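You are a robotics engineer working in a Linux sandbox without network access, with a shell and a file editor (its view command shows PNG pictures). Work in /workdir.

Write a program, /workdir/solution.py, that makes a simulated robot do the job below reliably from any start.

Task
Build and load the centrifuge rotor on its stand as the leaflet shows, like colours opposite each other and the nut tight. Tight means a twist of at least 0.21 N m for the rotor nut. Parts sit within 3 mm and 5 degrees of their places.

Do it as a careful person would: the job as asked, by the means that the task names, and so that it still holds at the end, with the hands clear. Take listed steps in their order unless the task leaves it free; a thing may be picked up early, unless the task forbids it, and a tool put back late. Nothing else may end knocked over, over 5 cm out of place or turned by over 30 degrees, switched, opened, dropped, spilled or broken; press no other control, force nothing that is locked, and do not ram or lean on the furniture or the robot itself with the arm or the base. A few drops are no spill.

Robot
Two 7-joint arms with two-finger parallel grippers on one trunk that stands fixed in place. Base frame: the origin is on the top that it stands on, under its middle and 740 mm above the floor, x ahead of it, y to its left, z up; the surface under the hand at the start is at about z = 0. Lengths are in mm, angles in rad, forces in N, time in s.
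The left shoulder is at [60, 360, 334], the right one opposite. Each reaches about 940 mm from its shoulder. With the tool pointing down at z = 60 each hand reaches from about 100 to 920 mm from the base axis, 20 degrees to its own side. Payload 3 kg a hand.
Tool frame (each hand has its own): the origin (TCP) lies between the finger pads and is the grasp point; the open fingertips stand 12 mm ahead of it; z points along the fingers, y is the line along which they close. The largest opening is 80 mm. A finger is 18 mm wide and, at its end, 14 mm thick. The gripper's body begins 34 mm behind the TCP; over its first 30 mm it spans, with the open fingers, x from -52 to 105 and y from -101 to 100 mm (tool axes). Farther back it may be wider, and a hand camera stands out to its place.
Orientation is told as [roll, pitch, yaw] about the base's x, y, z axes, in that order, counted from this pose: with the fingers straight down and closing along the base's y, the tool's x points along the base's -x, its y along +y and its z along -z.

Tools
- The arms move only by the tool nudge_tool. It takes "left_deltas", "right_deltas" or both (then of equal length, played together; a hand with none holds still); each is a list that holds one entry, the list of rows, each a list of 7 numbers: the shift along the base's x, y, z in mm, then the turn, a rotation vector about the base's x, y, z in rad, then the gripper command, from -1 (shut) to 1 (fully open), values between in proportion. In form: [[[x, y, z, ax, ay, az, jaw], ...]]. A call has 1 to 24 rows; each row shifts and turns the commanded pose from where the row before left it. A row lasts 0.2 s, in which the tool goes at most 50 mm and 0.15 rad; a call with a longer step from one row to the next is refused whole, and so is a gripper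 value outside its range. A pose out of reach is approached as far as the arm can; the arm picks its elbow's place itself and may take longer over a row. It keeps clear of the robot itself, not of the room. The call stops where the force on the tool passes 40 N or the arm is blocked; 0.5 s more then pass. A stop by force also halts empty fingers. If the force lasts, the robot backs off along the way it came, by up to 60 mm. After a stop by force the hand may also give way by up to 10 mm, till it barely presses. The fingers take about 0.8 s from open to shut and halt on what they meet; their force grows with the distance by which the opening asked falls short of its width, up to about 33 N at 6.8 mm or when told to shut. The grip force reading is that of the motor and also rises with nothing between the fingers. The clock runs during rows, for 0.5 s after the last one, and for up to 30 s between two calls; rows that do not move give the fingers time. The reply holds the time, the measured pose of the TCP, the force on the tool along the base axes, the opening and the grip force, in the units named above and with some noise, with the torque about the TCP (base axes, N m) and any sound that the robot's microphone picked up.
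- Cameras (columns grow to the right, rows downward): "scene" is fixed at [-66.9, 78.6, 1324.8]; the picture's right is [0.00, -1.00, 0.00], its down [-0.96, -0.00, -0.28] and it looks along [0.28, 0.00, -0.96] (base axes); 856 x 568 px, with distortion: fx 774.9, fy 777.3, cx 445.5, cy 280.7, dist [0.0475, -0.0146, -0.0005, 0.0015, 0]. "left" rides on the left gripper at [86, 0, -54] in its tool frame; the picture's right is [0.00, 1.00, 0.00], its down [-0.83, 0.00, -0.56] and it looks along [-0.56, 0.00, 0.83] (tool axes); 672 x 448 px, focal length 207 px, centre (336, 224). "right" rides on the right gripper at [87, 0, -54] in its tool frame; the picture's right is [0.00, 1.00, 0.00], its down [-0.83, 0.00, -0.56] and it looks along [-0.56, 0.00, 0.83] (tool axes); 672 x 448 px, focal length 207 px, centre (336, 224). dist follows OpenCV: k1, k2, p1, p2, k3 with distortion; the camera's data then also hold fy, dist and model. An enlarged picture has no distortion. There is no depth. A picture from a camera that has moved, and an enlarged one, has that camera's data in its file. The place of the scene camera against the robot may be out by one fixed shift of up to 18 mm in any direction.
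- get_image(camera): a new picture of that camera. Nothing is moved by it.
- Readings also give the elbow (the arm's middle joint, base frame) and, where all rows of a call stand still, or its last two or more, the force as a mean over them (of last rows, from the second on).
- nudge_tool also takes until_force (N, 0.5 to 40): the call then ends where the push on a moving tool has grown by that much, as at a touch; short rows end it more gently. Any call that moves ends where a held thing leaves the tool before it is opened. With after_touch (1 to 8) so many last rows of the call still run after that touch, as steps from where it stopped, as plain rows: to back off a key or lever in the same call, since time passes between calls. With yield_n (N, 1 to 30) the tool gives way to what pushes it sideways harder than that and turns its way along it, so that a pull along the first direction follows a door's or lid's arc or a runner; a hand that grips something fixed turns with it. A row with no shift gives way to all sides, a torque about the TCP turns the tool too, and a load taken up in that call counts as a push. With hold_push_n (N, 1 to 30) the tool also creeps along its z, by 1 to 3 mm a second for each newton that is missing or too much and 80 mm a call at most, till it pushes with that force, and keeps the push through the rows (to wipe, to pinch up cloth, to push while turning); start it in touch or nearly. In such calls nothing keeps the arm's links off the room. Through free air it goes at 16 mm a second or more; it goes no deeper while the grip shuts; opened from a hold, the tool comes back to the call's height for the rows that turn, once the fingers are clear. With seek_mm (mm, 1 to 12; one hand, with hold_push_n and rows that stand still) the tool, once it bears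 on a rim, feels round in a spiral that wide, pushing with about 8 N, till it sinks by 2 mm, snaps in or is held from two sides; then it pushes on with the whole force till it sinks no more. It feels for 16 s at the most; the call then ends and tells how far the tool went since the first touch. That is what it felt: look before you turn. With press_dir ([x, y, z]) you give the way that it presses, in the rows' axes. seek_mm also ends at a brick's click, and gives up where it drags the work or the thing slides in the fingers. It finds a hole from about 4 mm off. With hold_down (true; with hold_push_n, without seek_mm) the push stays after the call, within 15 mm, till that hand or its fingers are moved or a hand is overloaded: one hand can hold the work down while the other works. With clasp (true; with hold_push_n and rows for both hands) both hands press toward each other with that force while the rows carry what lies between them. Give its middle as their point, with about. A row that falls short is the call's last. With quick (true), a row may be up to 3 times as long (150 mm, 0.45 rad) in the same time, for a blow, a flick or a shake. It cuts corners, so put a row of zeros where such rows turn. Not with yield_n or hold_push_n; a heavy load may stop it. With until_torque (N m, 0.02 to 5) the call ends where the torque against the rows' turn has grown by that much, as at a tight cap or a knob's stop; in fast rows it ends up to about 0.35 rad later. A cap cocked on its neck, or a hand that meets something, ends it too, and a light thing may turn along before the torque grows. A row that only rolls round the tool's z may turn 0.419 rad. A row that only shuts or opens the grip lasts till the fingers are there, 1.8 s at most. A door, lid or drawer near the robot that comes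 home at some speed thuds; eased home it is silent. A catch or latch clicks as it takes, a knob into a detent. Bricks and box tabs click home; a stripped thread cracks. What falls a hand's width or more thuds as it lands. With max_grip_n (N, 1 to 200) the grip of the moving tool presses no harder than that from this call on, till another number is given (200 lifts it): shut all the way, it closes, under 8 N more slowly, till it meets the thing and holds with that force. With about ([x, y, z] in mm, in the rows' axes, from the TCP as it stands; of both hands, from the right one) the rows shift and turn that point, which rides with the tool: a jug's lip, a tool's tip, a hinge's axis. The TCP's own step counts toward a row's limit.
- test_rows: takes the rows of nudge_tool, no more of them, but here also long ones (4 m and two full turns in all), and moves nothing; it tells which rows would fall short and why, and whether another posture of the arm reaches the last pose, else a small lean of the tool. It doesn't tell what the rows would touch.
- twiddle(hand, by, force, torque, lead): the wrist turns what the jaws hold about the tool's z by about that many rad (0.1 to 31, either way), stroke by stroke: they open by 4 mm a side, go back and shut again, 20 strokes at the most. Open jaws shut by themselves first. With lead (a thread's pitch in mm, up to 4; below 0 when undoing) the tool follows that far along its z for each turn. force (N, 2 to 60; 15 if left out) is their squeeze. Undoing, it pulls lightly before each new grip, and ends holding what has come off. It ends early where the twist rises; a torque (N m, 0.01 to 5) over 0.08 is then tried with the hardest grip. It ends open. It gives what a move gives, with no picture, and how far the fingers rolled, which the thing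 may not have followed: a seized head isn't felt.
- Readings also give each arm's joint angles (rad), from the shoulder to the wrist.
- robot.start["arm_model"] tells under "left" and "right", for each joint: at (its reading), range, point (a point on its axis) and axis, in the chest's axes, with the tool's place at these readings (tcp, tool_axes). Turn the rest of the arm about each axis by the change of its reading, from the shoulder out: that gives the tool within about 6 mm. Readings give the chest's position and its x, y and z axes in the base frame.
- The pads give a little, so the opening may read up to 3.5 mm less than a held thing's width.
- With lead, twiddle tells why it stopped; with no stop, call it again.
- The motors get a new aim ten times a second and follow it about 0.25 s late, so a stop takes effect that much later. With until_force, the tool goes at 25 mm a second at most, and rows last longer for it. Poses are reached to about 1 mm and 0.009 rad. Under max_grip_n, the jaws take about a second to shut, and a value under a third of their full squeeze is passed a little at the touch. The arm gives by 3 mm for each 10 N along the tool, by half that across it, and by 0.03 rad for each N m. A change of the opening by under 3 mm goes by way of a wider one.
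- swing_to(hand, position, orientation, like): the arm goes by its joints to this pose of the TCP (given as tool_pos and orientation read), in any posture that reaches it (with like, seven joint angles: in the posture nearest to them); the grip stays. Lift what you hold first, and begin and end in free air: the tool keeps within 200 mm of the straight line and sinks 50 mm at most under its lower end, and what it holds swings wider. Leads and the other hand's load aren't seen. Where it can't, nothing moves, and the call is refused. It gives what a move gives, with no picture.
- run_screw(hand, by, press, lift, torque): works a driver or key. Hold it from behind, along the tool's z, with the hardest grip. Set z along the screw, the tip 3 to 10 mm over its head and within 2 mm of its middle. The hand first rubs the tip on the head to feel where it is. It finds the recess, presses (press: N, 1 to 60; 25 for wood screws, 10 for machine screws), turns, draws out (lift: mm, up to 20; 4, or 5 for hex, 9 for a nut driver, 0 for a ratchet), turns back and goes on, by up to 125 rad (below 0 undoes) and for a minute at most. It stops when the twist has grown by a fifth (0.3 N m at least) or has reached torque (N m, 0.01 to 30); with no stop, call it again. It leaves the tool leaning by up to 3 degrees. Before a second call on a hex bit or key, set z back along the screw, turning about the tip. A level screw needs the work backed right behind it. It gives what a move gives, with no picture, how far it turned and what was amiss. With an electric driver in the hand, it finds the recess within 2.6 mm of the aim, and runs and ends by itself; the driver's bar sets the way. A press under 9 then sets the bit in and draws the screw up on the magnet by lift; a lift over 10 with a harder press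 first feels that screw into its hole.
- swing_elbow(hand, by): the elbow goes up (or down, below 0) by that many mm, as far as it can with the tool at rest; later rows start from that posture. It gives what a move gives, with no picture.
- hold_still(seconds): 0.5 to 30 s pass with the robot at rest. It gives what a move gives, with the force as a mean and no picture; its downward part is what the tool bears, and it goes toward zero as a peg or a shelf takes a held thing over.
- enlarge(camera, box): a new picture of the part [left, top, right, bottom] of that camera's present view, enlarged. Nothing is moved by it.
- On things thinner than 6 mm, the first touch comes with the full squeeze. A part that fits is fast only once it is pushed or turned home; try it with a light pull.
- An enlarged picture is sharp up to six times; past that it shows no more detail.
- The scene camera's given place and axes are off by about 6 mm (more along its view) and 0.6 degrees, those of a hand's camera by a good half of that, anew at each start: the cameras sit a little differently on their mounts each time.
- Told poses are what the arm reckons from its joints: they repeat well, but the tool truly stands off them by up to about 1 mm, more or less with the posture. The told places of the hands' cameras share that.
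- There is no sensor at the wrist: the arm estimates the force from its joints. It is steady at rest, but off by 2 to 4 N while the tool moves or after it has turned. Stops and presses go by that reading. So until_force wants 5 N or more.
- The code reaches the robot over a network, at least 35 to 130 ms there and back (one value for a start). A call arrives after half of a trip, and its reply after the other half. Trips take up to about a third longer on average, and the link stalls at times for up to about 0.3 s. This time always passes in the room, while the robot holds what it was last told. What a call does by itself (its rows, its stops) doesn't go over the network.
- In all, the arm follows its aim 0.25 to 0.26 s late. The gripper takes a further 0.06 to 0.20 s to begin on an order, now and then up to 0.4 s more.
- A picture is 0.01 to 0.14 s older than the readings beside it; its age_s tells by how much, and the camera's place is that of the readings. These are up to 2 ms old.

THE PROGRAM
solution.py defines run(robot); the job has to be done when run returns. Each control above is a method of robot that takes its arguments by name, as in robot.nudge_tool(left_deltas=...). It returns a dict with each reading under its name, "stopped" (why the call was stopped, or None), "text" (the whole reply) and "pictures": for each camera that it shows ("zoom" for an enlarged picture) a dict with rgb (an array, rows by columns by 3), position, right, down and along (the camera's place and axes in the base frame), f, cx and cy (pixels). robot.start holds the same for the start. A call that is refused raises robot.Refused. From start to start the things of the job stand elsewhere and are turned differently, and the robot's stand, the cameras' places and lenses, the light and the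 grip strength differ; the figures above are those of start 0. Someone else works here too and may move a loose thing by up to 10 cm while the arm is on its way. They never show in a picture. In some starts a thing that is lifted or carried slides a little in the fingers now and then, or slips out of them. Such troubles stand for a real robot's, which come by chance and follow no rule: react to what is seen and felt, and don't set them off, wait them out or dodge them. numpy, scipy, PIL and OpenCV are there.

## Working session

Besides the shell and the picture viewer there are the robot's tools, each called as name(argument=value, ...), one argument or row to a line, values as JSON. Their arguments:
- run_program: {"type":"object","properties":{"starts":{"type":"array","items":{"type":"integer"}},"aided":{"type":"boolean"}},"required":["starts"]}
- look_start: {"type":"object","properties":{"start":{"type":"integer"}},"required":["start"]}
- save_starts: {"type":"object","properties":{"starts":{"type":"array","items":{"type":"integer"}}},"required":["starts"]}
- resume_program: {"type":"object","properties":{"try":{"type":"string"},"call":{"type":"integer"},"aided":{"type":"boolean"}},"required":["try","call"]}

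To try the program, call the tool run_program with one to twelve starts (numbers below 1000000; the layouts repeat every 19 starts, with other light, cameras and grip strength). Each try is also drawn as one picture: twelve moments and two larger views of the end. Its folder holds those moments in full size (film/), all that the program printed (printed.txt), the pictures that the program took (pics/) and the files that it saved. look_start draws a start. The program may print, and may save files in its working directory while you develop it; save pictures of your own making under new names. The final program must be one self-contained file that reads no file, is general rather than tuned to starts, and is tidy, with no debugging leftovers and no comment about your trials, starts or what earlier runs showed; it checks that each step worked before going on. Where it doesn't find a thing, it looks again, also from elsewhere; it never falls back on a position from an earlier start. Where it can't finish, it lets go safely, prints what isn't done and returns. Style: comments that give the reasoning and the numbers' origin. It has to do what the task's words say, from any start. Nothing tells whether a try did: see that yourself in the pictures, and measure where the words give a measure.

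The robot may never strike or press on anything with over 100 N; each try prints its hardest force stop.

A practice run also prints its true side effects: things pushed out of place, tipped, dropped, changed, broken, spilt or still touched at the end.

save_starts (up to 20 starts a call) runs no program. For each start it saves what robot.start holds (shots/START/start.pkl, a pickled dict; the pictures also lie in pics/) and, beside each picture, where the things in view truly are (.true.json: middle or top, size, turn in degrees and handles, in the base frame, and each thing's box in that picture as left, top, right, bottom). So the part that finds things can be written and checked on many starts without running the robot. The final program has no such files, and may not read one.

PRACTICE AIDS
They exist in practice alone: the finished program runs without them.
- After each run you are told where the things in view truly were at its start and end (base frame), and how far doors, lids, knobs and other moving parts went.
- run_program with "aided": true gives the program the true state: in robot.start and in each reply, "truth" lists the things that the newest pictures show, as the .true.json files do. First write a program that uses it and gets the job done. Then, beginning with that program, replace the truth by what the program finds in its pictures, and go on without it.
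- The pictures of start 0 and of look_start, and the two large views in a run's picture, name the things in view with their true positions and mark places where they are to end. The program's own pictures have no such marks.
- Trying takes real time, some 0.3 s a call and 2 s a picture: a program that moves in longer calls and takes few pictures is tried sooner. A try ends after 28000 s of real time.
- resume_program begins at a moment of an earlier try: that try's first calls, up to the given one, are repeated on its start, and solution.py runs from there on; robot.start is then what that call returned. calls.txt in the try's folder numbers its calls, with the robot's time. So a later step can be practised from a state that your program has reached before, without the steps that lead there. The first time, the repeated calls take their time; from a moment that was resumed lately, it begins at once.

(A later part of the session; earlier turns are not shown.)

```bash
cd /workdir && ls -la /tmp/*.py /tmp/S.pkl; cat /tmp/exp.py; python3 /tmp/g2.py | head -200
```

```text
-rw-r--r-- 1 agent agent   86862 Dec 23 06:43 /tmp/S.pkl
-rw-r--r-- 1 agent agent     999 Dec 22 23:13 /tmp/c.py
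-rw-r--r-- 1 agent agent     994 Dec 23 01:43 /tmp/e1.py
-rw-r--r-- 1 agent agent    1349 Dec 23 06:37 /tmp/exp.py
-rw-r--r-- 1 agent agent 2036096 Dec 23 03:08 /tmp/exp2.py
-rw-r--r-- 1 agent agent    1114 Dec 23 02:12 /tmp/exp_drop.py
-rw-r--r-- 1 agent agent    1490 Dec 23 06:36 /tmp/g1.py
-rw-r--r-- 1 agent agent    1588 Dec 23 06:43 /tmp/g2.py
-rw-r--r-- 1 agent agent     890 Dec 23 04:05 /tmp/p1.py
-rw-r--r-- 1 agent agent     476 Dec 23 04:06 /tmp/p2.py
-rw-r--r-- 1 agent agent     910 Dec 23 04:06 /tmp/p3.py
-rw-r--r-- 1 agent agent     890 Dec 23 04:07 /tmp/p4.py
-rw-r--r-- 1 agent agent    1264 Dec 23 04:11 /tmp/p5.py
-rw-r--r-- 1 agent agent     842 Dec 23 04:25 /tmp/p6.py
-rw-r--r-- 1 agent agent    2589 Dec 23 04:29 /tmp/p7.py
-rw-r--r-- 1 agent agent     188 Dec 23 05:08 /tmp/p8.py
-rw-r--r-- 1 agent agent     448 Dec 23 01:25 /tmp/q.py
-rw-r--r-- 1 agent agent   12050 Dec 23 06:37 /tmp/res.py
-rw-r--r-- 1 agent agent     691 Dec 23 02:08 /tmp/t1.py
-rw-r--r-- 1 agent agent     950 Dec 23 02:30 /tmp/t2.py
-rw-r--r-- 1 agent agent    1139 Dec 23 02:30 /tmp/t3.py
-rw-r--r-- 1 agent agent     547 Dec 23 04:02 /tmp/t4.py
-rw-r--r-- 1 agent agent    1365 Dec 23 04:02 /tmp/t5.py
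-rw-r--r-- 1 agent agent    1269 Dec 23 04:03 /tmp/t6.py
-rw-r--r-- 1 agent agent     936 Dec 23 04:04 /tmp/t7.py
def _experiment(job):
    L,R=job.hands; rng=np.random.default_rng(1); out=[]
    for h,o in ((R,L),):
        sh=o.chain.shoulder*[1,1,0]
        for bear in (-0.25,-0.8,-1.4):
            d=np.array([np.cos(bear),np.sin(bear)*o.chain.side,0])
            travel(o,o.chain.parked(sh+200*d),job.bench,job.rng)
            p0=sh+330*d+230*UP; ax0=tool_axes(2.0*-h.chain.side)
            q,_=h.chain.solve(p0,ax0,h.chain.plain(p0,ax0)); travel(h,q,job.bench,job.rng); h.rest(); o.rest()
            for n in range(70):
                z=rng.choice([15,45,90,130,180,230,280]); yaw=rng.uniform(-0.7,4.0); pitch=rng.choice([0,0,0,0.3,-0.3,0.6,-0.6])
                b=bear+rng.uniform(-0.15,0.15); d=np.array([np.cos(b),np.sin(b)*o.chain.side,0])
                ax=tool_axes(yaw,pitch); p=sh+290*d+z*UP
                rows=[[*(p-h.position),*turn_between(h.axes,ax),1.]]+[[*(-9*d),0,0,0,1.]]*23
                t=_tm.time()
                r=job.robot.test_rows(**{h.name+'_deltas':[[list(map(float,x)) for x in rows]]})
                out.append(dict(hand=h.name,q=h.q,oq=o.q,p=p,ax=ax,d=d,p0=h.position,ax0=h.axes,reply={k:v for k,v in r.items() if k!='pictures'}))
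                if n<3: print(round(_tm.time()-t,1),r['text'][:700])
                _pk.dump(out,open('probe.pkl','wb'))
            travel(h,h.chain.parked(sh),job.bench,job.rng)
none every row is in reach
183 [(5, 0), (5, 1), (5, 2), (6, 0), (6, 1), (6, 2), (7, 0), (7, 1), (7, 2)]
 36  32  12  54  54  79  37  52 135 | z  15 camrel  -45 lean  34 rad 221 b -0.9 meet the other arm
168 166 101  77  76  12  54  66  63 | z  45 camrel  -26 lean   0 rad 175 b -1.4 meet the other arm
152 149  72  79  79  11  79  79  77 | z  45 camrel  -19 lean  17 rad 226 b -1.3 meet the other arm
117 115  56  60  57   8  61  60  77 | z  45 camrel   -0 lean  17 rad 210 b -0.8 meet the other arm
 64  57  11  60  56  52  39  51  93 | z  45 camrel    9 lean   0 rad 157 b -0.3 meet the other arm
182 181 106  89  89  10  90  90  79 | z  45 camrel   21 lean  17 rad 236 b -1.4 meet the other arm
104  94  12 104 104  98  31  52 118 | z  45 camrel  104 lean -34 rad 211 b -1.4 meet the other arm
 96  49  -8 119 106  78   6   7 113 | z  90 camrel -177 lean  17 rad 154 b -0.2 meet the other arm
130  94  22 129 127 103  30  29  85 | z  90 camrel -145 lean  34 rad 139 b -0.7 meet the other arm
195 192  97 108 105  18  50  52  44 | z  90 camrel -135 lean   0 rad 188 b -1.3 meet the other arm
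109  92  12 126 116  89  52  54  96 | z  90 camrel  -62 lean   0 rad 209 b -0.4 meet the other arm
196 193  98 109 105  19  39  41  44 | z  90 camrel  -56 lean   0 rad 189 b -1.3 meet the other arm
107  85 -17  80  70  32  34  36  60 | z  90 camrel  -46 lean  17 rad 191 b -0.8 meet the other arm
119  87  21 120 116 106  41  45 125 | z  90 camrel  -10 lean -34 rad 120 b -0.2 meet the other arm
204 201 106 111 109  19  76  79  45 | z  90 camrel    8 lean   0 rad 192 b -1.4 meet the other arm
192 188  93 107 103  17  74  77  43 | z  90 camrel   24 lean   0 rad 187 b -1.3 meet the other arm
 81  79  44 101  84  16  70  61  68 | z 130 camrel -141 lean -34 rad 237 b -0.1 meet the other arm
104  57 -52 105  67  35  25  18  53 | z 130 camrel -134 lean   0 rad 155 b -0.3 meet the other arm
143 118  -1 105  81  13  18  16  23 | z 130 camrel -127 lean   0 rad 155 b -0.7 meet the other arm
218 209  96 133 123  21  45  44  30 | z 130 camrel -121 lean   0 rad 192 b -1.3 meet the other arm
102  48 -38 118  79  56  17  10  73 | z 130 camrel -107 lean   0 rad 173 b -0.1 meet the other arm
114  72 -32 118  86  54  14  10  60 | z 130 camrel -102 lean   0 rad 173 b -0.3 meet the other arm
215 211 107 124 115  19  27  27  21 | z 130 camrel  -57 lean -17 rad 154 b -1.4 meet the other arm
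156 136  17 110  89  15  22  21  20 | z 130 camrel  -54 lean   0 rad 162 b -0.8 meet the other arm
159 139  21 112  91  16  36  35  25 | z 130 camrel  -44 lean   0 rad 164 b -0.8 meet the other arm
108  60 -37 111  71  52  41  40  56 | z 130 camrel  -39 lean   0 rad 163 b -0.2 meet the other arm
224 216 103 135 125  20  72  72  29 | z 130 camrel  -35 lean   0 rad 194 b -1.4 meet the other arm
145 121   3 105  80  16  47  47  25 | z 130 camrel  -24 lean   0 rad 155 b -0.7 meet the other arm
151 131  12 104  86  14  22  20  16 | z 130 camrel   -3 lean -17 rad 110 b -0.9 meet the other arm
241 230 114 148 141  23 134 135  53 | z 130 camrel   -1 lean  17 rad 265 b -1.5 meet the other arm
217 208  95 133 123  20  80  80  29 | z 130 camrel    7 lean   0 rad 192 b -1.3 meet the other arm
168 126  25 145 137  98  46  50  91 | z 130 camrel   31 lean -34 rad 137 b -0.8 meet the other arm
223 214 102 135 125  20  59  59  30 | z 130 camrel   46 lean   0 rad 194 b -1.4 meet the other arm
142 135  44 103  80  16  22  20  38 | z 130 camrel   56 lean  17 rad 181 b -0.4 meet the other arm
210 205 104 112 106  18  26  26  34 | z 130 camrel   67 lean  34 rad 201 b -0.9 meet the other arm
166 147  31 118  98  26  11  10  33 | z 130 camrel   84 lean   0 rad 172 b -0.8 meet the other arm
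189  91  24 159 117  93  45  10  27 | z 180 camrel -176 lean  34 rad 113 b -0.2 meet the other arm
215 158  48 183 166  96  64  64   8 | z 180 camrel -151 lean  34 rad 150 b -0.9 meet the other arm
226 185  60 156 129  22  43  32  -1 | z 180 camrel -106 lean  17 rad 165 b -1.4 meet the other arm
220 208  92 154 126  21  47  37  -1 | z 180 camrel -105 lean -17 rad 189 b -0.8 meet the other arm
157  92 -23 148  88  48  33   7  24 | z 180 camrel  -95 lean   0 rad 164 b -0.3 meet the other arm
191 105  12 148 114  76  34  20  43 | z 180 camrel  -94 lean  34 rad 164 b -0.9 meet the other arm
198 161  36 159 122  38  46  33   5 | z 180 camrel  -88 lean   0 rad 182 b -0.8 meet the other arm
155  87 -27 146  84  47  31   8  16 | z 180 camrel  -83 lean   0 rad 161 b -0.3 meet the other arm
146  36 -28 154  80  64  49  29  53 | z 180 camrel  -73 lean  17 rad 191 b -0.2 meet the other arm
202 166  42 166 130  47  58  49   8 | z 180 camrel  -71 lean   0 rad 191 b -0.8 meet the other arm
171  97 -18 141  89  46  45  34   8 | z 180 camrel  -61 lean  17 rad 182 b -0.7 meet the other arm
256 237 112 169 145  25  90  87  15 | z 180 camrel  -38 lean   0 rad 196 b -1.4 meet the other arm
231 189  64 152 133  23 119 117  36 | z 180 camrel  -36 lean  34 rad 269 b -1.5 meet the other arm
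155  88 -29 136  70  34  51  45  12 | z 180 camrel  -33 lean   0 rad 146 b -0.3 meet the other arm
200 165  38 156 125  31  63  59  23 | z 180 camrel   -0 lean -17 rad 134 b -0.9 meet the other arm
246 224 100 166 140  23  99  97  23 | z 180 camrel   18 lean   0 rad 192 b -1.3 meet the other arm
222 214 104 155 131  24 134 122  57 | z 180 camrel   30 lean  34 rad 280 b -0.7 meet the other arm
185  81  16 141  86  94  16   8  59 | z 180 camrel   31 lean -34 rad  96 b -0.3 meet the other arm
216 174  48 156 128  23  42  42  16 | z 180 camrel   50 lean -17 rad 148 b -1.3 meet the other arm
245 215  90 175 155  41  66  61  17 | z 180 camrel   63 lean -17 rad 183 b -1.5 meet the other arm
190 149  26 153 110  38  43  25  20 | z 180 camrel   73 lean   0 rad 173 b -0.7 meet the other arm
263 255 145 169 157  50  60  56  15 | z 180 camrel   87 lean  34 rad 205 b -0.9 meet the other arm
196 125   9 142 116  45  31  21  13 | z 180 camrel   97 lean -34 rad 172 b -1.3 meet the other arm
266 248 125 187 167  50  78  74  11 | z 180 camrel  100 lean   0 rad 220 b -1.3 meet the other arm
259 240 116 186 165  51  80  76  12 | z 180 camrel  106 lean   0 rad 219 b -1.3 meet the other arm
158  82  -1 185 133  91  84  66  91 | z 180 camrel  154 lean   0 rad 218 b -0.2 meet the other arm
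231 167  46 206 145  65  91  65  12 | z 230 camrel -165 lean   0 rad 195 b -0.7 meet the other arm
239 181  58 210 153  68 102  83  15 | z 230 camrel -152 lean   0 rad 201 b -0.7 meet the other arm
196  97 -16 193 103  60  89  50  21 | z 230 camrel -147 lean   0 rad 173 b -0.2 meet the other arm
176 158  43 162 108  17  93  58  29 | z 230 camrel -136 lean -34 rad 217 b -0.3 meet the other arm
171 155  43 166 116  28  77  35  12 | z 230 camrel -120 lean -34 rad 196 b -0.3 meet the other arm
251 228 104 210 167  65 101  76  17 | z 230 camrel -103 lean -17 rad 216 b -0.7 meet the other arm
318 291 165 234 202  78 129 118  19 | z 230 camrel  -64 lean   0 rad 238 b -1.4 meet the other arm
269 265 158 217 193  78  86  81   5 | z 230 camrel  -62 lean -34 rad 181 b -0.9 meet the other arm
237 158  40 206 147  78 109  89  21 | z 230 camrel  -61 lean  17 rad 224 b -0.8 meet the other arm
284 231 105 214 175  64 132 122  21 | z 230 camrel  -49 lean  17 rad 246 b -1.3 meet the other arm
201 109 -11 181  88  39  79  57   9 | z 230 camrel  -31 lean   0 rad 152 b -0.3 meet the other arm
250 200  74 202 148  48 110 107  14 | z 230 camrel  -31 lean   0 rad 189 b -0.9 meet the other arm
260 206  81 182 131  18 166 149  34 | z 230 camrel  -15 lean  34 rad 284 b -1.3 meet the other arm
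233 160  38 190 149  64  64  54  11 | z 230 camrel   -1 lean -34 rad 109 b -0.8 meet the other arm
279 240 115 203 157  38 125 112  24 | z 230 camrel    5 lean   0 rad 191 b -1.3 meet the other arm
199 108 -16 169  67  14  73  36  17 | z 230 camrel   10 lean   0 rad 127 b -0.3 meet the other arm
292 251 125 198 157  31 146 140  29 | z 230 camrel   21 lean  17 rad 238 b -1.5 meet the other arm
313 285 159 229 195  70 128 115  27 | z 230 camrel   56 lean   0 rad 230 b -1.4 meet the other arm
270 200  77 210 180  83 104  91  12 | z 230 camrel   99 lean -34 rad 229 b -1.3 meet the other arm
242 117  -4 244 132  80 127  54  33 | z 280 camrel -171 lean   0 rad 191 b -0.1 meet the other arm
185 126   7 200 104   5 110  87  44 | z 280 camrel -165 lean -34 rad 245 b -0.3 meet the other arm
315 231 110 266 216 131 132 110  17 | z 280 camrel -151 lean  34 rad 174 b -0.9 meet the other arm
243 124  -0 239 128  73 126  51  26 | z 280 camrel -139 lean   0 rad 182 b -0.2 meet the other arm
303 269 144 258 201  89 144 108  15 | z 280 camrel -100 lean -17 rad 229 b -0.9 meet the other arm
350 306 181 278 229 107 160 135  20 | z 280 camrel  -99 lean   0 rad 248 b -1.3 meet the other arm
335 325 203 268 234 112 147 127  17 | z 280 camrel  -81 lean -34 rad 232 b -0.9 meet the other arm
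294 224  99 263 192  97 141 106  16 | z 280 camrel  -80 lean   0 rad 223 b -0.8 meet the other arm
301 235 110 266 199 100 148 119  18 | z 280 camrel  -67 lean   0 rad 228 b -0.8 meet the other arm
257 181  61 251 173  93 119  90  13 | z 280 camrel  -64 lean -17 rad 187 b -0.4 meet the other arm
313 231 101 241 191  84 166 146  30 | z 280 camrel  -52 lean  34 rad 271 b -1.3 meet the other arm
338 290 165 258 199  75 149 134  13 | z 280 camrel  -43 lean   0 rad 215 b -1.4 meet the other arm
260 167  49 236 162  99  98  65  13 | z 280 camrel  -41 lean -34 rad 136 b -0.2 meet the other arm
282 229 103 256 214 104 121 105  16 | z 280 camrel  -32 lean -34 rad 162 b -0.9 meet the other arm
241 120 -11 225 102  44 111  59  13 | z 280 camrel  -32 lean   0 rad 152 b -0.1 meet the other arm
280 203  75 241 157  60 137 116  12 | z 280 camrel  -27 lean   0 rad 184 b -0.8 meet the other arm
290 220  92 240 161  54 149 117  24 | z 280 camrel   -1 lean   0 rad 183 b -0.9 meet the other arm
295 221  95 252 204 103 124 105  27 | z 280 camrel   -0 lean -34 rad 146 b -0.9 meet the other arm
225 135  10 213 100  13 140  83  31 | z 280 camrel    9 lean  17 rad 190 b -0.3 meet the other arm
203 156  37 192  96   1 139  59  22 | z 280 camrel   30 lean  34 rad 213 b -0.2 meet the other arm
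284 209  82 237 154  51 124  85  23 | z 280 camrel   39 lean   0 rad 178 b -0.9 meet the other arm
247 134   9 229 112  53 105  20  37 | z 280 camrel   56 lean   0 rad 162 b -0.2 meet the other arm
321 249 120 250 206  95 114  96  10 | z 280 camrel   59 lean -34 rad 176 b -1.4 meet the other arm
341 272 144 264 226 114 156 133  19 | z 280 camrel   95 lean -34 rad 251 b -1.5 meet the other arm
310 249 123 267 204  99 146 115  13 | z 280 camrel   99 lean   0 rad 230 b -0.9 meet the other arm
364 337 211 281 239 113 155 142  23 | z 280 camrel  115 lean  17 rad 235 b -1.5 meet the other arm
337 271 143 266 213  99 165 140  21 | z 280 camrel  115 lean -17 rad 255 b -1.3 meet the other arm
358 317 191 274 224  98 163 144  23 | z 280 camrel  123 lean   0 rad 241 b -1.5 meet the other arm
270 158  42 232 146 100 101  30  12 | z 280 camrel  166 lean  34 rad 117 b -0.2 meet the other arm
 66  55  27 132 133 129  36  63 178 | z  15 camrel -168 lean  17 rad 189 b -0.3 meet the robot's body
 32  33  42  62  60  55  40  67 126 | z  15 camrel -156 lean -17 rad 215 b -0.3 meet the robot's body
 72  71  41  88  88  72  35  78 121 | z  15 camrel -149 lean   0 rad 193 b -0.7 meet the robot's body
104 103  67  86  86  56  34  77 108 | z  15 camrel -149 lean   0 rad 191 b -0.9 meet the robot's body
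 50  37   9 105 106 111  36  63 159 | z  15 camrel -142 lean  17 rad 170 b -0.4 meet the robot's body
103 102  67  84  84  56  28  53 108 | z  15 camrel -122 lean   0 rad 189 b -0.9 meet the robot's body
168 168 123  88  88  42  30  56  98 | z  15 camrel -120 lean   0 rad 193 b -1.4 meet the robot's body
 40  25  11 106 107 115  29  65 171 | z  15 camrel -105 lean  17 rad 194 b -0.3 meet the robot's body
 65  67  71 113 115 118  28  69 155 | z  15 camrel  -94 lean -34 rad 206 b -0.3 meet the robot's body
 35  31  23 100 101 116  28  57 159 | z  15 camrel  -83 lean   0 rad 206 b -0.1 meet the robot's body
125 126 105 109 110  86  32  67 128 | z  15 camrel  -75 lean -17 rad 197 b -0.7 meet the robot's body
123 123  84  95  96  65  29  57 115 | z  15 camrel  -70 lean   0 rad 201 b -0.9 meet the robot's body
 -6  -6  30  46  31  82  63  66 157 | z  15 camrel  -29 lean  34 rad 245 b -0.3 meet the robot's body
 36  33  21  51  51  65  35  50 116 | z  15 camrel  -26 lean   0 rad 156 b -0.3 meet the robot's body
 53  50  30  84  86 112  38  72 139 | z  15 camrel  -19 lean -17 rad 143 b -0.2 meet the robot's body
136 135  95  52  52  14  32  51  79 | z  15 camrel   -5 lean   0 rad 157 b -1.3 meet the robot's body
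 37  35  24  50  50  66  30  49 116 | z  15 camrel   -4 lean   0 rad 155 b -0.2 meet the robot's body
 73  63  54 109 111 143  36  70 176 | z  15 camrel   -2 lean -34 rad 121 b -0.2 meet the robot's body
 37  35  25  51  51  68  31  50 118 | z  15 camrel    6 lean   0 rad 156 b -0.2 meet the robot's body
 36  33  25  51  51  69  32  50 119 | z  15 camrel   12 lean   0 rad 156 b -0.2 meet the robot's body
115 114  77  36  34   6  39  40  87 | z  15 camrel   16 lean  17 rad 191 b -0.9 meet the robot's body
 92  90  44  87  88  88  40  74 117 | z  15 camrel   18 lean -17 rad 145 b -0.9 meet the robot's body
 91  89  39  93  94 102  28  64 129 | z  15 camrel   53 lean -17 rad 165 b -0.8 meet the robot's body
188 188 141  94  95  52  28  55 106 | z  15 camrel   73 lean  17 rad 209 b -1.4 meet the robot's body
197 197 152 107 108  71  29  63 114 | z  15 camrel   97 lean  17 rad 202 b -1.4 meet the robot's body
 93  90  29 104 106 109  25  63 137 | z  15 camrel  102 lean -34 rad 209 b -1.5 meet the robot's body
 37  35  22  78  68  51  40  78 114 | z  45 camrel -169 lean -17 rad 227 b -0.3 meet the robot's body
129 127  63 110 109  61  43  65 100 | z  45 camrel -162 lean   0 rad 209 b -0.9 meet the robot's body
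107 104  44 109 108  70  43  64 107 | z  45 camrel -161 lean   0 rad 208 b -0.8 meet the robot's body
120 118  55 103 102  57  42  64  97 | z  45 camrel -155 lean   0 rad 202 b -0.9 meet the robot's body
 50  40  -2  93  90  83  41  62 118 | z  45 camrel -147 lean   0 rad 191 b -0.3 meet the robot's body
 28  27  24  49  46  27  29  31  92 | z  45 camrel -142 lean -17 rad 184 b -0.1 meet the robot's body
 44  33  -5  87  83  81  33  45 118 | z  45 camrel -123 lean   0 rad 185 b -0.2 meet the robot's body
107 105  45 106 105  70  38  50 108 | z  45 camrel -104 lean   0 rad 205 b -0.7 meet the robot's body
121 114  26 121 122 110  35  56 124 | z  45 camrel  -92 lean  34 rad 202 b -1.5 meet the robot's body
106 104  45 109 108  76  37  50 113 | z  45 camrel  -88 lean   0 rad 208 b -0.7 meet the robot's body
182 181 115  99  98  35  37  49  80 | z  45 camrel  -67 lean   0 rad 198 b -1.3 meet the robot's body
120 118  55  95  95  54  37  49  94 | z  45 camrel  -62 lean   0 rad 194 b -0.8 meet the robot's body
 66  59  17  87  84  75  36  48 112 | z  45 camrel  -54 lean   0 rad 185 b -0.3 meet the robot's body
115 113  50  64  63  18  29  36  67 | z  45 camrel  -42 lean   0 rad 161 b -0.9 meet the robot's body
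107 104  42  64  63  23  29  37  71 | z  45 camrel  -41 lean   0 rad 161 b -0.8 meet the robot's body
 65  58  12  61  58  52  40  52  93 | z  45 camrel    6 lean   0 rad 158 b -0.3 meet the robot's body
 69  50   9  89  86 102  43  56 127 | z  45 camrel    9 lean -17 rad 140 b -0.2 meet the robot's body
 68  46  11  91  88 103  46  59 132 | z  45 camrel   16 lean -17 rad 143 b -0.2 meet the robot's body
101 101  81  27  22   9  36  37  93 | z  45 camrel   23 lean  34 rad 221 b -0.3 meet the robot's body
106  92  35 119 120 126  34  69 147 | z  45 camrel   37 lean -34 rad 141 b -0.7 meet the robot's body
127 123  42 100 100  65  37  52  89 | z  45 camrel   53 lean -17 rad 167 b -1.4 meet the robot's body
127 127 105  89  88  57  40  48 110 | z  45 camrel   60 lean  17 rad 210 b -0.3 meet the robot's body
 69  37 -29  99  80  60  42  45  93 | z  90 camrel -141 lean   0 rad 178 b -0.2 meet the robot's body
166 157  55 110 107  40  37  40  51 | z  90 camrel -134 lean  17 rad 156 b -1.5 meet the robot's body
131  94  26 130 128 109  39  48  92 | z  90 camrel -129 lean  34 rad 153 b -0.8 meet the robot's body
143 135  39 120 115  56  38  40  76 | z  90 camrel -109 lean   0 rad 202 b -0.8 meet the robot's body
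202 201 127 121 118  41  37  39  68 | z  90 camrel -100 lean -17 rad 209 b -0.9 meet the robot's body
 79  77  39 126 125  95  37  40 105 | z  90 camrel  -93 lean -34 rad 205 b -0.2 meet the robot's body
215 213 119 122 119  31  34  36  55 | z  90 camrel  -92 lean   0 rad 204 b -1.5 meet the robot's body
 94  71  -0 118 104  86  42  45  96 | z  90 camrel  -63 lean   0 rad 200 b -0.3 meet the robot's body
132 111  -4  86  84  39  40  41  64 | z  90 camrel  -53 lean  34 rad 218 b -1.4 meet the robot's body
 74  45 -28  86  65  56  34  36  83 | z  90 camrel  -39 lean   0 rad 163 b -0.1 meet the robot's body
200 199 127 108 105  35  48  50  46 | z  90 camrel  -20 lean -17 rad 144 b -1.4 meet the robot's body
 99  81  -8  86  70  45  46  49  67 | z  90 camrel    7 lean   0 rad 162 b -0.4 meet the robot's body
135 102  31 129 126 115  40  58 125 | z  90 camrel   36 lean -34 rad 140 b -0.7 meet the robot's body
140 117   6 132 131  94  41  49  99 | z  90 camrel   52 lean -34 rad 155 b -1.3 meet the robot's body
208 207 136 109 108  47  35  38  75 | z  90 camrel   72 lean  34 rad 212 b -0.8 meet the robot's body
145 126  26 128 123  90  39  41  96 | z  90 camrel   83 lean -17 rad 203 b -0.8 meet the robot's body
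 75  40 -16 126 110  80  43  46 122 | z  90 camrel  170 lean   0 rad 209 b -0.1 meet the robot's body
158 112  15 143 135  88  31  22  47 | z 130 camrel -166 lean  34 rad 128 b -0.7 meet the robot's body
142  92 -17 124 103  64  35  32  58 | z 130 camrel -139 lean  17 rad 145 b -0.7 meet the robot's body
138 110  -8 111  87  27  24  22  36 | z 130 camrel -126 lean   0 rad 163 b -0.7 meet the robot's body
134  87 -27 141 130  27  42  43  59 | z 130 camrel  -57 lean -34 rad 156 b -0.7 meet the robot's body
132 107  -9 145 143  68  43  45  57 | z 130 camrel  -54 lean -34 rad 155 b -0.9 meet the robot's body
168 159  53 119 107  25  40  43  26 | z 130 camrel  -32 lean -17 rad 135 b -0.9 meet the robot's body
161 120   4 128 120  71  30  30  55 | z 130 camrel  101 lean -34 rad 200 b -1.3 meet the robot's body
320 306 182 237 210  84 123 121  38 | z 230 camrel  -39 lean -17 rad 208 b -1.5 meet the robot's body
```

```bash
cd /workdir && cat src/40_bench.py; for s in 65 69 71 73 74 64; do echo == $s; grep -h PRINT runs/042_start$s/log.txt | cut -c1-330 | head -5; done
```

```text
# ------------------------------------------------------------------------------------------------
# The bench: what stands where
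# ------------------------------------------------------------------------------------------------

def outside(excess):
    """Signed distance from a box or cylinder, given how far a point is past each of its bounds."""
    return length(np.maximum(excess, 0)) + np.minimum(excess.max(-1), 0)


class Bench:
    """All that an arm must keep clear of, besides the other arm."""

    def __init__(self, start):
        self.stand, self.loose, self.fitted = None, [], []
        # The camera pole on the trunk with its foot, neck and clamp, measured in hand camera pictures,
        # and the scene camera. The foot has the 8 mm added by which the robot shuns it.
        # Cylinders are (middle, axis, radius, half length).
        self.posts = [(28 * UP, UP, 59, 28), (68 * UP, UP, 44, 16), (np.array([-18, 0, 700.0]), UP, 20, 620),
                      (np.array(start["pictures"]["scene"]["position"]), UP, 90, 90)]
        self.clamp = (np.array([-26, 0, 96.0]), np.eye(3), np.array([95, 28, 12]))  # (middle, axes, half sizes)
        # Till the survey is done: the kit is under 160 mm high, the leaflet behind it under 270,
        # and a wall may stand 200 mm from the left shoulder.
        self.boxes = [(np.array([350, 0, 0.0]), np.eye(3), np.array([200, 900, 160])),
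                      (np.array([700, 0, 0.0]), np.eye(3), np.array([120, 900, 270]))]
        self.shoulders = np.array([start["arm_model"][name]["point"][0][:2] for name in ("left", "right")])
        self.walls = np.array([900.0, self.shoulders[0, 1] + 200])
        self.rack, self.clutter = [], None
        self.mishaps = []  # where the hands were when something went wrong
        self.missed = []   # tops of parts that a survey showed, but that no hand could find or get at

    def of(self, kind):
        return [part for part in self.loose if part.kind is kind]

    def has_room(self, part):
        """Whether a part can be there at all: its axis must not run through an arm's foot or something else."""
        axis = part.at(np.outer([0.2, 0.6, 1], part.kind.height * UP))
        if length(axis[:, None, :2] - self.shoulders).min() < 70:
            return False
        return self.gap(axis, np.zeros(3), table=False) > 0.7 * part.kind.radius or part.kind is TUBE

    def place_rack(self):
        """The tubes' stand, 88 by 48 by 65 mm, is where two tubes are 48 mm apart."""
        feet = [tube.position * (1, 1, 0) for tube in self.of(TUBE) if not tube.lying]
        if len(feet) == 2 and abs(length(feet[0] - feet[1]) - 48) < 12:
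            self.rack = [(np.mean(feet, 0), turn(bearing(feet[0] - feet[1]) * UP), np.array([45, 25, 66]))]

    def screens(self, part):
        """All that may hide something of a part."""
        things = [self.stand, *self.fitted, *self.loose]
        return ([thing for thing in things if thing.kind is not part.kind or length(thing.top - part.top) > 12]
                + [Part(screen(Block(-half, half)), middle, axes) for middle, axes, half in self.rack])

    def gap(self, centres, radii, without=(), table=True):
        """Least distance between the balls along the last axis of `centres` and the things here."""
        posts, boxes = list(self.posts), [self.clamp, *self.boxes, *self.rack]
        for part in [*self.loose, *self.fitted] + ([self.stand] if self.stand else []):
            if part not in without:
                posts += [(part.at((x, y, (z0 + z1) / 2)), part.axes[:, 2], r, (z1 - z0) / 2)
                          for x, y, r, z0, z1 in part.kind.hull]
        if self.stand:
            boxes.append((self.stand.position, self.stand.axes, np.array([70, 70, 12])))
        distance = (self.walls - centres[..., :2]).min(-1)
        if table:
            distance = np.minimum(distance, centres[..., 2])
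        low, high = centres.reshape(-1, 3).min(0), centres.reshape(-1, 3).max(0)
        for middle, axis, radius, half in posts:
            if length(middle - np.clip(middle, low, high)) < radius + half + radii.max() + 50:
                offset = centres - middle
                along = offset @ axis
                aside = np.sqrt(np.maximum((offset ** 2).sum(-1) - along ** 2, 0))
                distance = np.minimum(distance, outside(np.stack([aside - radius, np.abs(along) - half], -1)))
        for middle, axes, half in boxes:
            distance = np.minimum(distance, outside(np.abs((centres - middle) @ axes) - half))
        if self.clutter is not None:
            distance = np.minimum(distance, self.clutter(centres))
        return (distance - radii).min(-1)


== 65
[126] PRINT Setback at the yoke: the right arm refuses a posture (it found no way there; nothing moved).
[210] PRINT Setback at the yoke: the right arm refuses a posture (it found no way there; nothing moved).
[293] PRINT Setback at the yoke: the right arm refuses a posture (it found no way there; nothing moved).
[376] PRINT Setback at the yoke: the right arm refuses a posture (it found no way there; nothing moved).
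[465] PRINT Setback at the yoke: the right arm refuses a posture (it found no way there; nothing moved).
== 69
[126] PRINT Setback at the yoke: things have been moved near the yoke.
[213] PRINT Setback at the yoke: the right arm refuses a posture (it found no way there; nothing moved).
[302] PRINT Setback at the yoke: the right arm refuses a posture (it found no way there; nothing moved).
[407] PRINT Setback at the yoke: the yoke is not in the fingers as it was.
[1022] PRINT Setback at the red adapter: the left arm refuses a posture (it found no way there; nothing moved).
== 71
[224] PRINT Setback at the nut: the right arm refuses a posture (it found no way there; nothing moved).
[306] PRINT Setback at the nut: the right arm refuses a posture (it found no way there; nothing moved).
[386] PRINT Setback at the nut: the right arm refuses a posture (it found no way there; nothing moved).
[467] PRINT Setback at the nut: the right arm refuses a posture (it found no way there; nothing moved).
[548] PRINT Setback at the nut: the right arm refuses a posture (it found no way there; nothing moved).
== 73
[161] PRINT Setback at the washer: the right arm refuses a posture (it found no way there; nothing moved).
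[246] PRINT Setback at the washer: the right arm refuses a posture (it found no way there; nothing moved).
[331] PRINT Setback at the washer: the right arm refuses a posture (it found no way there; nothing moved).
[417] PRINT Setback at the washer: the right arm refuses a posture (it found no way there; nothing moved).
[502] PRINT Setback at the washer: the right arm refuses a posture (it found no way there; nothing moved).
== 74
[196] PRINT Setback at the nut: the right arm refuses a posture (it found no way there; nothing moved).
[274] PRINT Setback at the nut: the right arm refuses a posture (it found no way there; nothing moved).
[349] PRINT Setback at the nut: the right arm refuses a posture (it found no way there; nothing moved).
[429] PRINT Setback at the nut: the right arm refuses a posture (it found no way there; nothing moved).
[514] PRINT Setback at the nut: the right arm refuses a posture (it found no way there; nothing moved).
== 64
[558] PRINT Setback at the bucket: the fingers did not close on the bucket.
[644] PRINT Setback at the bucket: the fingers did not close on the bucket.
[728] PRINT Setback at the bucket: the left hand did not arrive.
[1057] PRINT The rotor is built and loaded, and its nut is tight.
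```

```bash
cd /workdir && cat /tmp/g1.py; python3 /tmp/g1.py | head -80; ls shots | head -50; ls data
```

```text
exec(open('/workdir/dev/off.py').read())
import re
job=load_job('runs/042_start65/state_079.pkl'); H={h.name:h for h in job.hands}
def table(h,q,oq):
    c,o=h.chain,h.other.chain
    a,b=c.balls(q),o.balls(oq); d=length(a[:,None]-b)-c.radius[:,None]-o.radius
    return {(i,j):d[c.link==i][:,o.link==j].min() for i in (5,6,7) for j in (0,1,2,3)}
rows=[]
for f in sorted(glob.glob('/workdir/runs/0[234]*/log.txt')):
    L=open(f).read().split('\n')
    for i,l in enumerate(L):
        m=re.search(r'plan_(pick|put) (?!.*LATER)(.*?) (left|right) yaw (\S+).* cost \S+ (\[.*?\])',l)
        if not m: continue
        h=H[m.group(3)]; q=np.array(eval(m.group(5)))
        if len(q)!=7: continue
        p=h.chain.pose(q)[0]; oq=h.other.chain.parked(p); T=table(h,q,oq)
        nxt=next((x for x in L[i+1:i+4] if 'plan_' not in x and 'route' not in x),'')
        if min(T.values())<56: rows.append((min(T[7,0],T[7,1]),f.split('/')[3][2:],h.name[0],p.round().astype(int).tolist(),m.group(4),' '.join('%3.0f'%min(v,999) for v in T.values()),'REFUSED' if 'refuses' in nxt else 'ok'))
print(list(T))
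for r in sorted(rows): print(r[5],r[6],*r[1:5])
h=H['left']
for q0,z in (([1.18,0.47,0.25,2.0,-0.17,0.7,-0.3],107.3),([1.24,0.46,0.19,2.0,-0.13,0.7,-1.11],106.7),([1.2,0.46,0.23,2.0,-0.16,0.7,1.79],116)):
    p,ax=h.chain.pose(np.array(q0)); oq=h.other.chain.parked(p)
    q,_=h.chain.solve(np.array([150.3,-243,z]),ax,q0); print('nudge stop',' '.join('%3.0f'%v for v in table(h,q,oq).values()))
[(5, 0), (5, 1), (5, 2), (5, 3), (6, 0), (6, 1), (6, 2), (6, 3), (7, 0), (7, 1), (7, 2), (7, 3)]
 97  88  45 188  60  47  63 145  18  26  96 217 REFUSED 2_start74 r [203, 315, 58] -60.0
166 134  65 154 102  52  50  89  20  18  63 153 ok 2_start64 l [150, -241, 133] 15.0
100  90  43 184  63  48  61 141  19  25  93 213 REFUSED 2_start74 r [205, 317, 64] -60.0
111  90  19 153  65  33  41 106  19  21  63 177 REFUSED 2_start69 l [189, -324, 95] -180.0
113  91  19 152  68  35  41 105  19  21  63 175 REFUSED 2_start69 l [190, -327, 97] -180.0
111  90  19 154  67  36  42 107  19  22  64 178 REFUSED 2_start69 l [192, -327, 95] -165.0
109  88  19 154  65  34  43 108  19  22  65 179 REFUSED 2_start69 l [190, -324, 93] -150.0
100  91  46 187  64  50  65 145  20  28  97 216 REFUSED 2_start74 r [207, 315, 61] -60.0
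 84  69  16 165  66  49  62 138  20  24  91 209 REFUSED 2_start65 r [208, 328, 69] 30.0
107  95  44 179  67  48  62 136  22  25  90 207 REFUSED 2_start69 r [175, 260, 70] -180.0
 86  70  17 164  69  51  64 138  22  26  92 208 REFUSED 2_start65 r [211, 327, 70] -150.0
112  92  25 157  67  37  45 110  23  26  68 181 REFUSED 2_start69 l [193, -323, 92] -135.0
111  91  23 156  68  38  45 110  24  26  68 181 REFUSED 2_start69 l [194, -325, 93] -180.0
 84  70  19 167  69  52  65 141  24  28  95 211 REFUSED 2_start65 r [213, 329, 68] 30.0
 97  88  44 186  66  53  67 147  24  32 100 219 REFUSED 2_start74 r [211, 313, 60] -60.0
113  93  25 157  69  40  48 112  25  27  70 182 REFUSED 2_start69 l [195, -325, 93] -180.0
113  93  25 157  69  40  48 112  25  28  70 182 REFUSED 2_start69 l [195, -325, 93] -150.0
130 120  88 209  51  37  52 137  25  35  87 211 REFUSED 2_start73 r [130, 239, 60] -255.0
130 121  91 211  51  39  55 142  26  29  91 215 REFUSED 2_start73 r [129, 236, 56] -210.0
109 100  56 190  52  36  52 136  27  31  85 209 REFUSED 2_start71 r [155, 259, 62] -255.0
108  99  55 190  51  36  51 136  27  32  86 209 REFUSED 2_start71 r [155, 258, 61] -255.0
108 100  56 190  51  36  51 136  27  31  85 209 REFUSED 2_start71 r [155, 259, 61] -255.0
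108 100  56 190  51  36  51 136  27  31  85 209 REFUSED 2_start71 r [155, 259, 61] -255.0
108 100  56 190  51  36  51 136  27  31  85 209 REFUSED 2_start71 r [155, 259, 61] -255.0
108 100  56 190  51  36  51 136  27  31  85 209 REFUSED 2_start71 r [155, 259, 61] -255.0
108 100  56 190  51  36  51 136  27  31  85 209 REFUSED 2_start71 r [155, 259, 61] -255.0
 86  72  24 170  71  56  70 144  27  32  99 214 REFUSED 2_start65 r [216, 327, 66] -150.0
131 122  92 212  52  39  55 141  29  33  90 214 REFUSED 2_start73 r [129, 236, 57] 90.0
109 101  61 193  51  37  54 139  29  34  89 213 REFUSED 2_start71 r [154, 254, 58] -255.0
109  73  59 147 106  95 149 216  30  33 136 254 REFUSED 2_start73 r [135, 236, 62] -15.0
109  73  59 147 106  95 149 216  30  33 136 254 REFUSED 2_start73 r [135, 236, 62] -15.0
132 123  92 213  55  42  58 143  32  34  93 216 REFUSED 2_start73 r [135, 234, 56] -210.0
 83  72  28 178  62  49  64 146  34  37  97 218 REFUSED 2_start74 r [207, 315, 58] -165.0
164 132  63 154 100  51  50  90  41  35  63 154 ok 2_start64 l [148, -240, 130] -150.0
 86  75  28 177  62  48  63 144  37  46  95 215 REFUSED 2_start74 r [204, 316, 61] -180.0
 88  78  31 178  61  47  61 142  37  41  94 214 REFUSED 2_start74 r [204, 317, 61] -225.0
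164 133  66 157  99  52  52  92  41  38  65 157 ok 2_start64 l [149, -239, 128] -105.0
 97  82  27 169  69  49  61 134  40  40  88 204 REFUSED 2_start65 r [209, 331, 74] -165.0
117  94  40 157 129 107 112 160  41  43 111 220 ok 9_start24 l [248, -269, 94] -75.0
 90  79  35 180  68  55  70 149  43  48 101 219 REFUSED 2_start74 r [213, 315, 60] -225.0
130 123  87 202  88  79 107 180  43  51 120 234 REFUSED 2_start73 r [134, 235, 59] -240.0
102  89  38 174  70  53  65 139  43  46  93 209 REFUSED 2_start69 r [180, 261, 70] -195.0
 99  86  34 175  71  54  67 140  43  50  95 210 REFUSED 2_start65 r [214, 329, 70] -210.0
129 123  78 206  96  85  97 173  46  50 110 226 ok 2_start69 r [178, 262, 72] -255.0
180 153  90 177 126  85  91 134  51  46  91 175 ok 2_start64 l [146, -243, 133] -120.0
103  89  35 174  75  56  66 136  47  47  92 206 REFUSED 2_start65 r [217, 331, 75] -165.0
 99  86  41 178  93  79  90 159  47  52 116 226 ok 2_start69 r [235, 308, 67] -240.0
101  88  36 175  76  58  70 142  47  53  97 211 REFUSED 2_start65 r [220, 328, 71] -180.0
217 208 155 203 121 118  82 209  53  53  98 237 ok 8_start24 r [296, 348, 141] -120.0
 80  65  29 170 107  96 106 173  55  61 129 238 ok 1_start49 r [260, 378, 64] -225.0
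 99  87  48 176 105  94 105 173  58  64 131 238 ok 1_start48 r [233, 264, 63] -255.0
 99  86  49 175 105  94 107 174  58  64 131 239 ok 1_start48 r [232, 262, 62] -254.99
 96  86  52 179 103  94 107 178  59  66 135 244 ok 2_start66 r [233, 261, 56] -255.0
210 140 128 159 122  52  98 124  64  59  97 187 ok 9_start53 l [76, -133, 135] -45.0
151  88  44 109 182 151 129 192  67  60 124 222 ok 9_start53 l [272, -379, 133] 0.0
 71  67  43 182 121 116 107 191  68  75 145 257 ok 0_start24 r [293, 337, 58] 55.57
106  74  34 138 156 136 126 183  70  71 138 238 ok 2_start75 l [297, -328, 96] -75.0
115  92  39 158 127 107 112 162  81  83 125 221 ok 0_start24 l [249, -271, 92] -120.0
143  98  52 131 189 158 145 183  94  91 138 230 ok 2_start69 l [316, -317, 130] -75.0
 82  62  36 162 164 153 140 227  98 105 187 285 ok 1_start41 r [322, 379, 55] 75.0
154 110  55 129 199 185 133 225 107 108 141 253 ok 1_start49 l [293, -419, 131] -135.0
135  99  48 140 209 188 145 205 132 129 167 253 ok 5_start24 l [355, -397, 131] -75.0
135  99  48 140 209 188 145 205 132 129 167 253 ok 6_start24 l [355, -397, 131] -75.0
135  99  48 140 209 188 145 205 132 129 167 253 ok 7_start24 l [355, -397, 131] -75.0
135  99  48 140 209 188 145 205 132 129 167 253 ok 8_start24 l [355, -397, 131] -75.0
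nudge stop 149 124  65 169  84  46  53 105  35  36  71 173
nudge stop 146 123  62 168  83  46  53 105  35  35  71 173
nudge stop 154 127  64 164  90  47  52  99  14  15  67 165
0
1
10
11
12
13
14
15
16
17
18
2
3
4
5
6
7
8
9
s19.pkl
s20.pkl
s21.pkl
s22.pkl
s23.pkl
s24.pkl
s25.pkl
s26.pkl
s27.pkl
s28.pkl
s29.pkl
s30.pkl
s31.pkl
s32.pkl
s33.pkl
s34.pkl
s35.pkl
s36.pkl
s37.pkl
```

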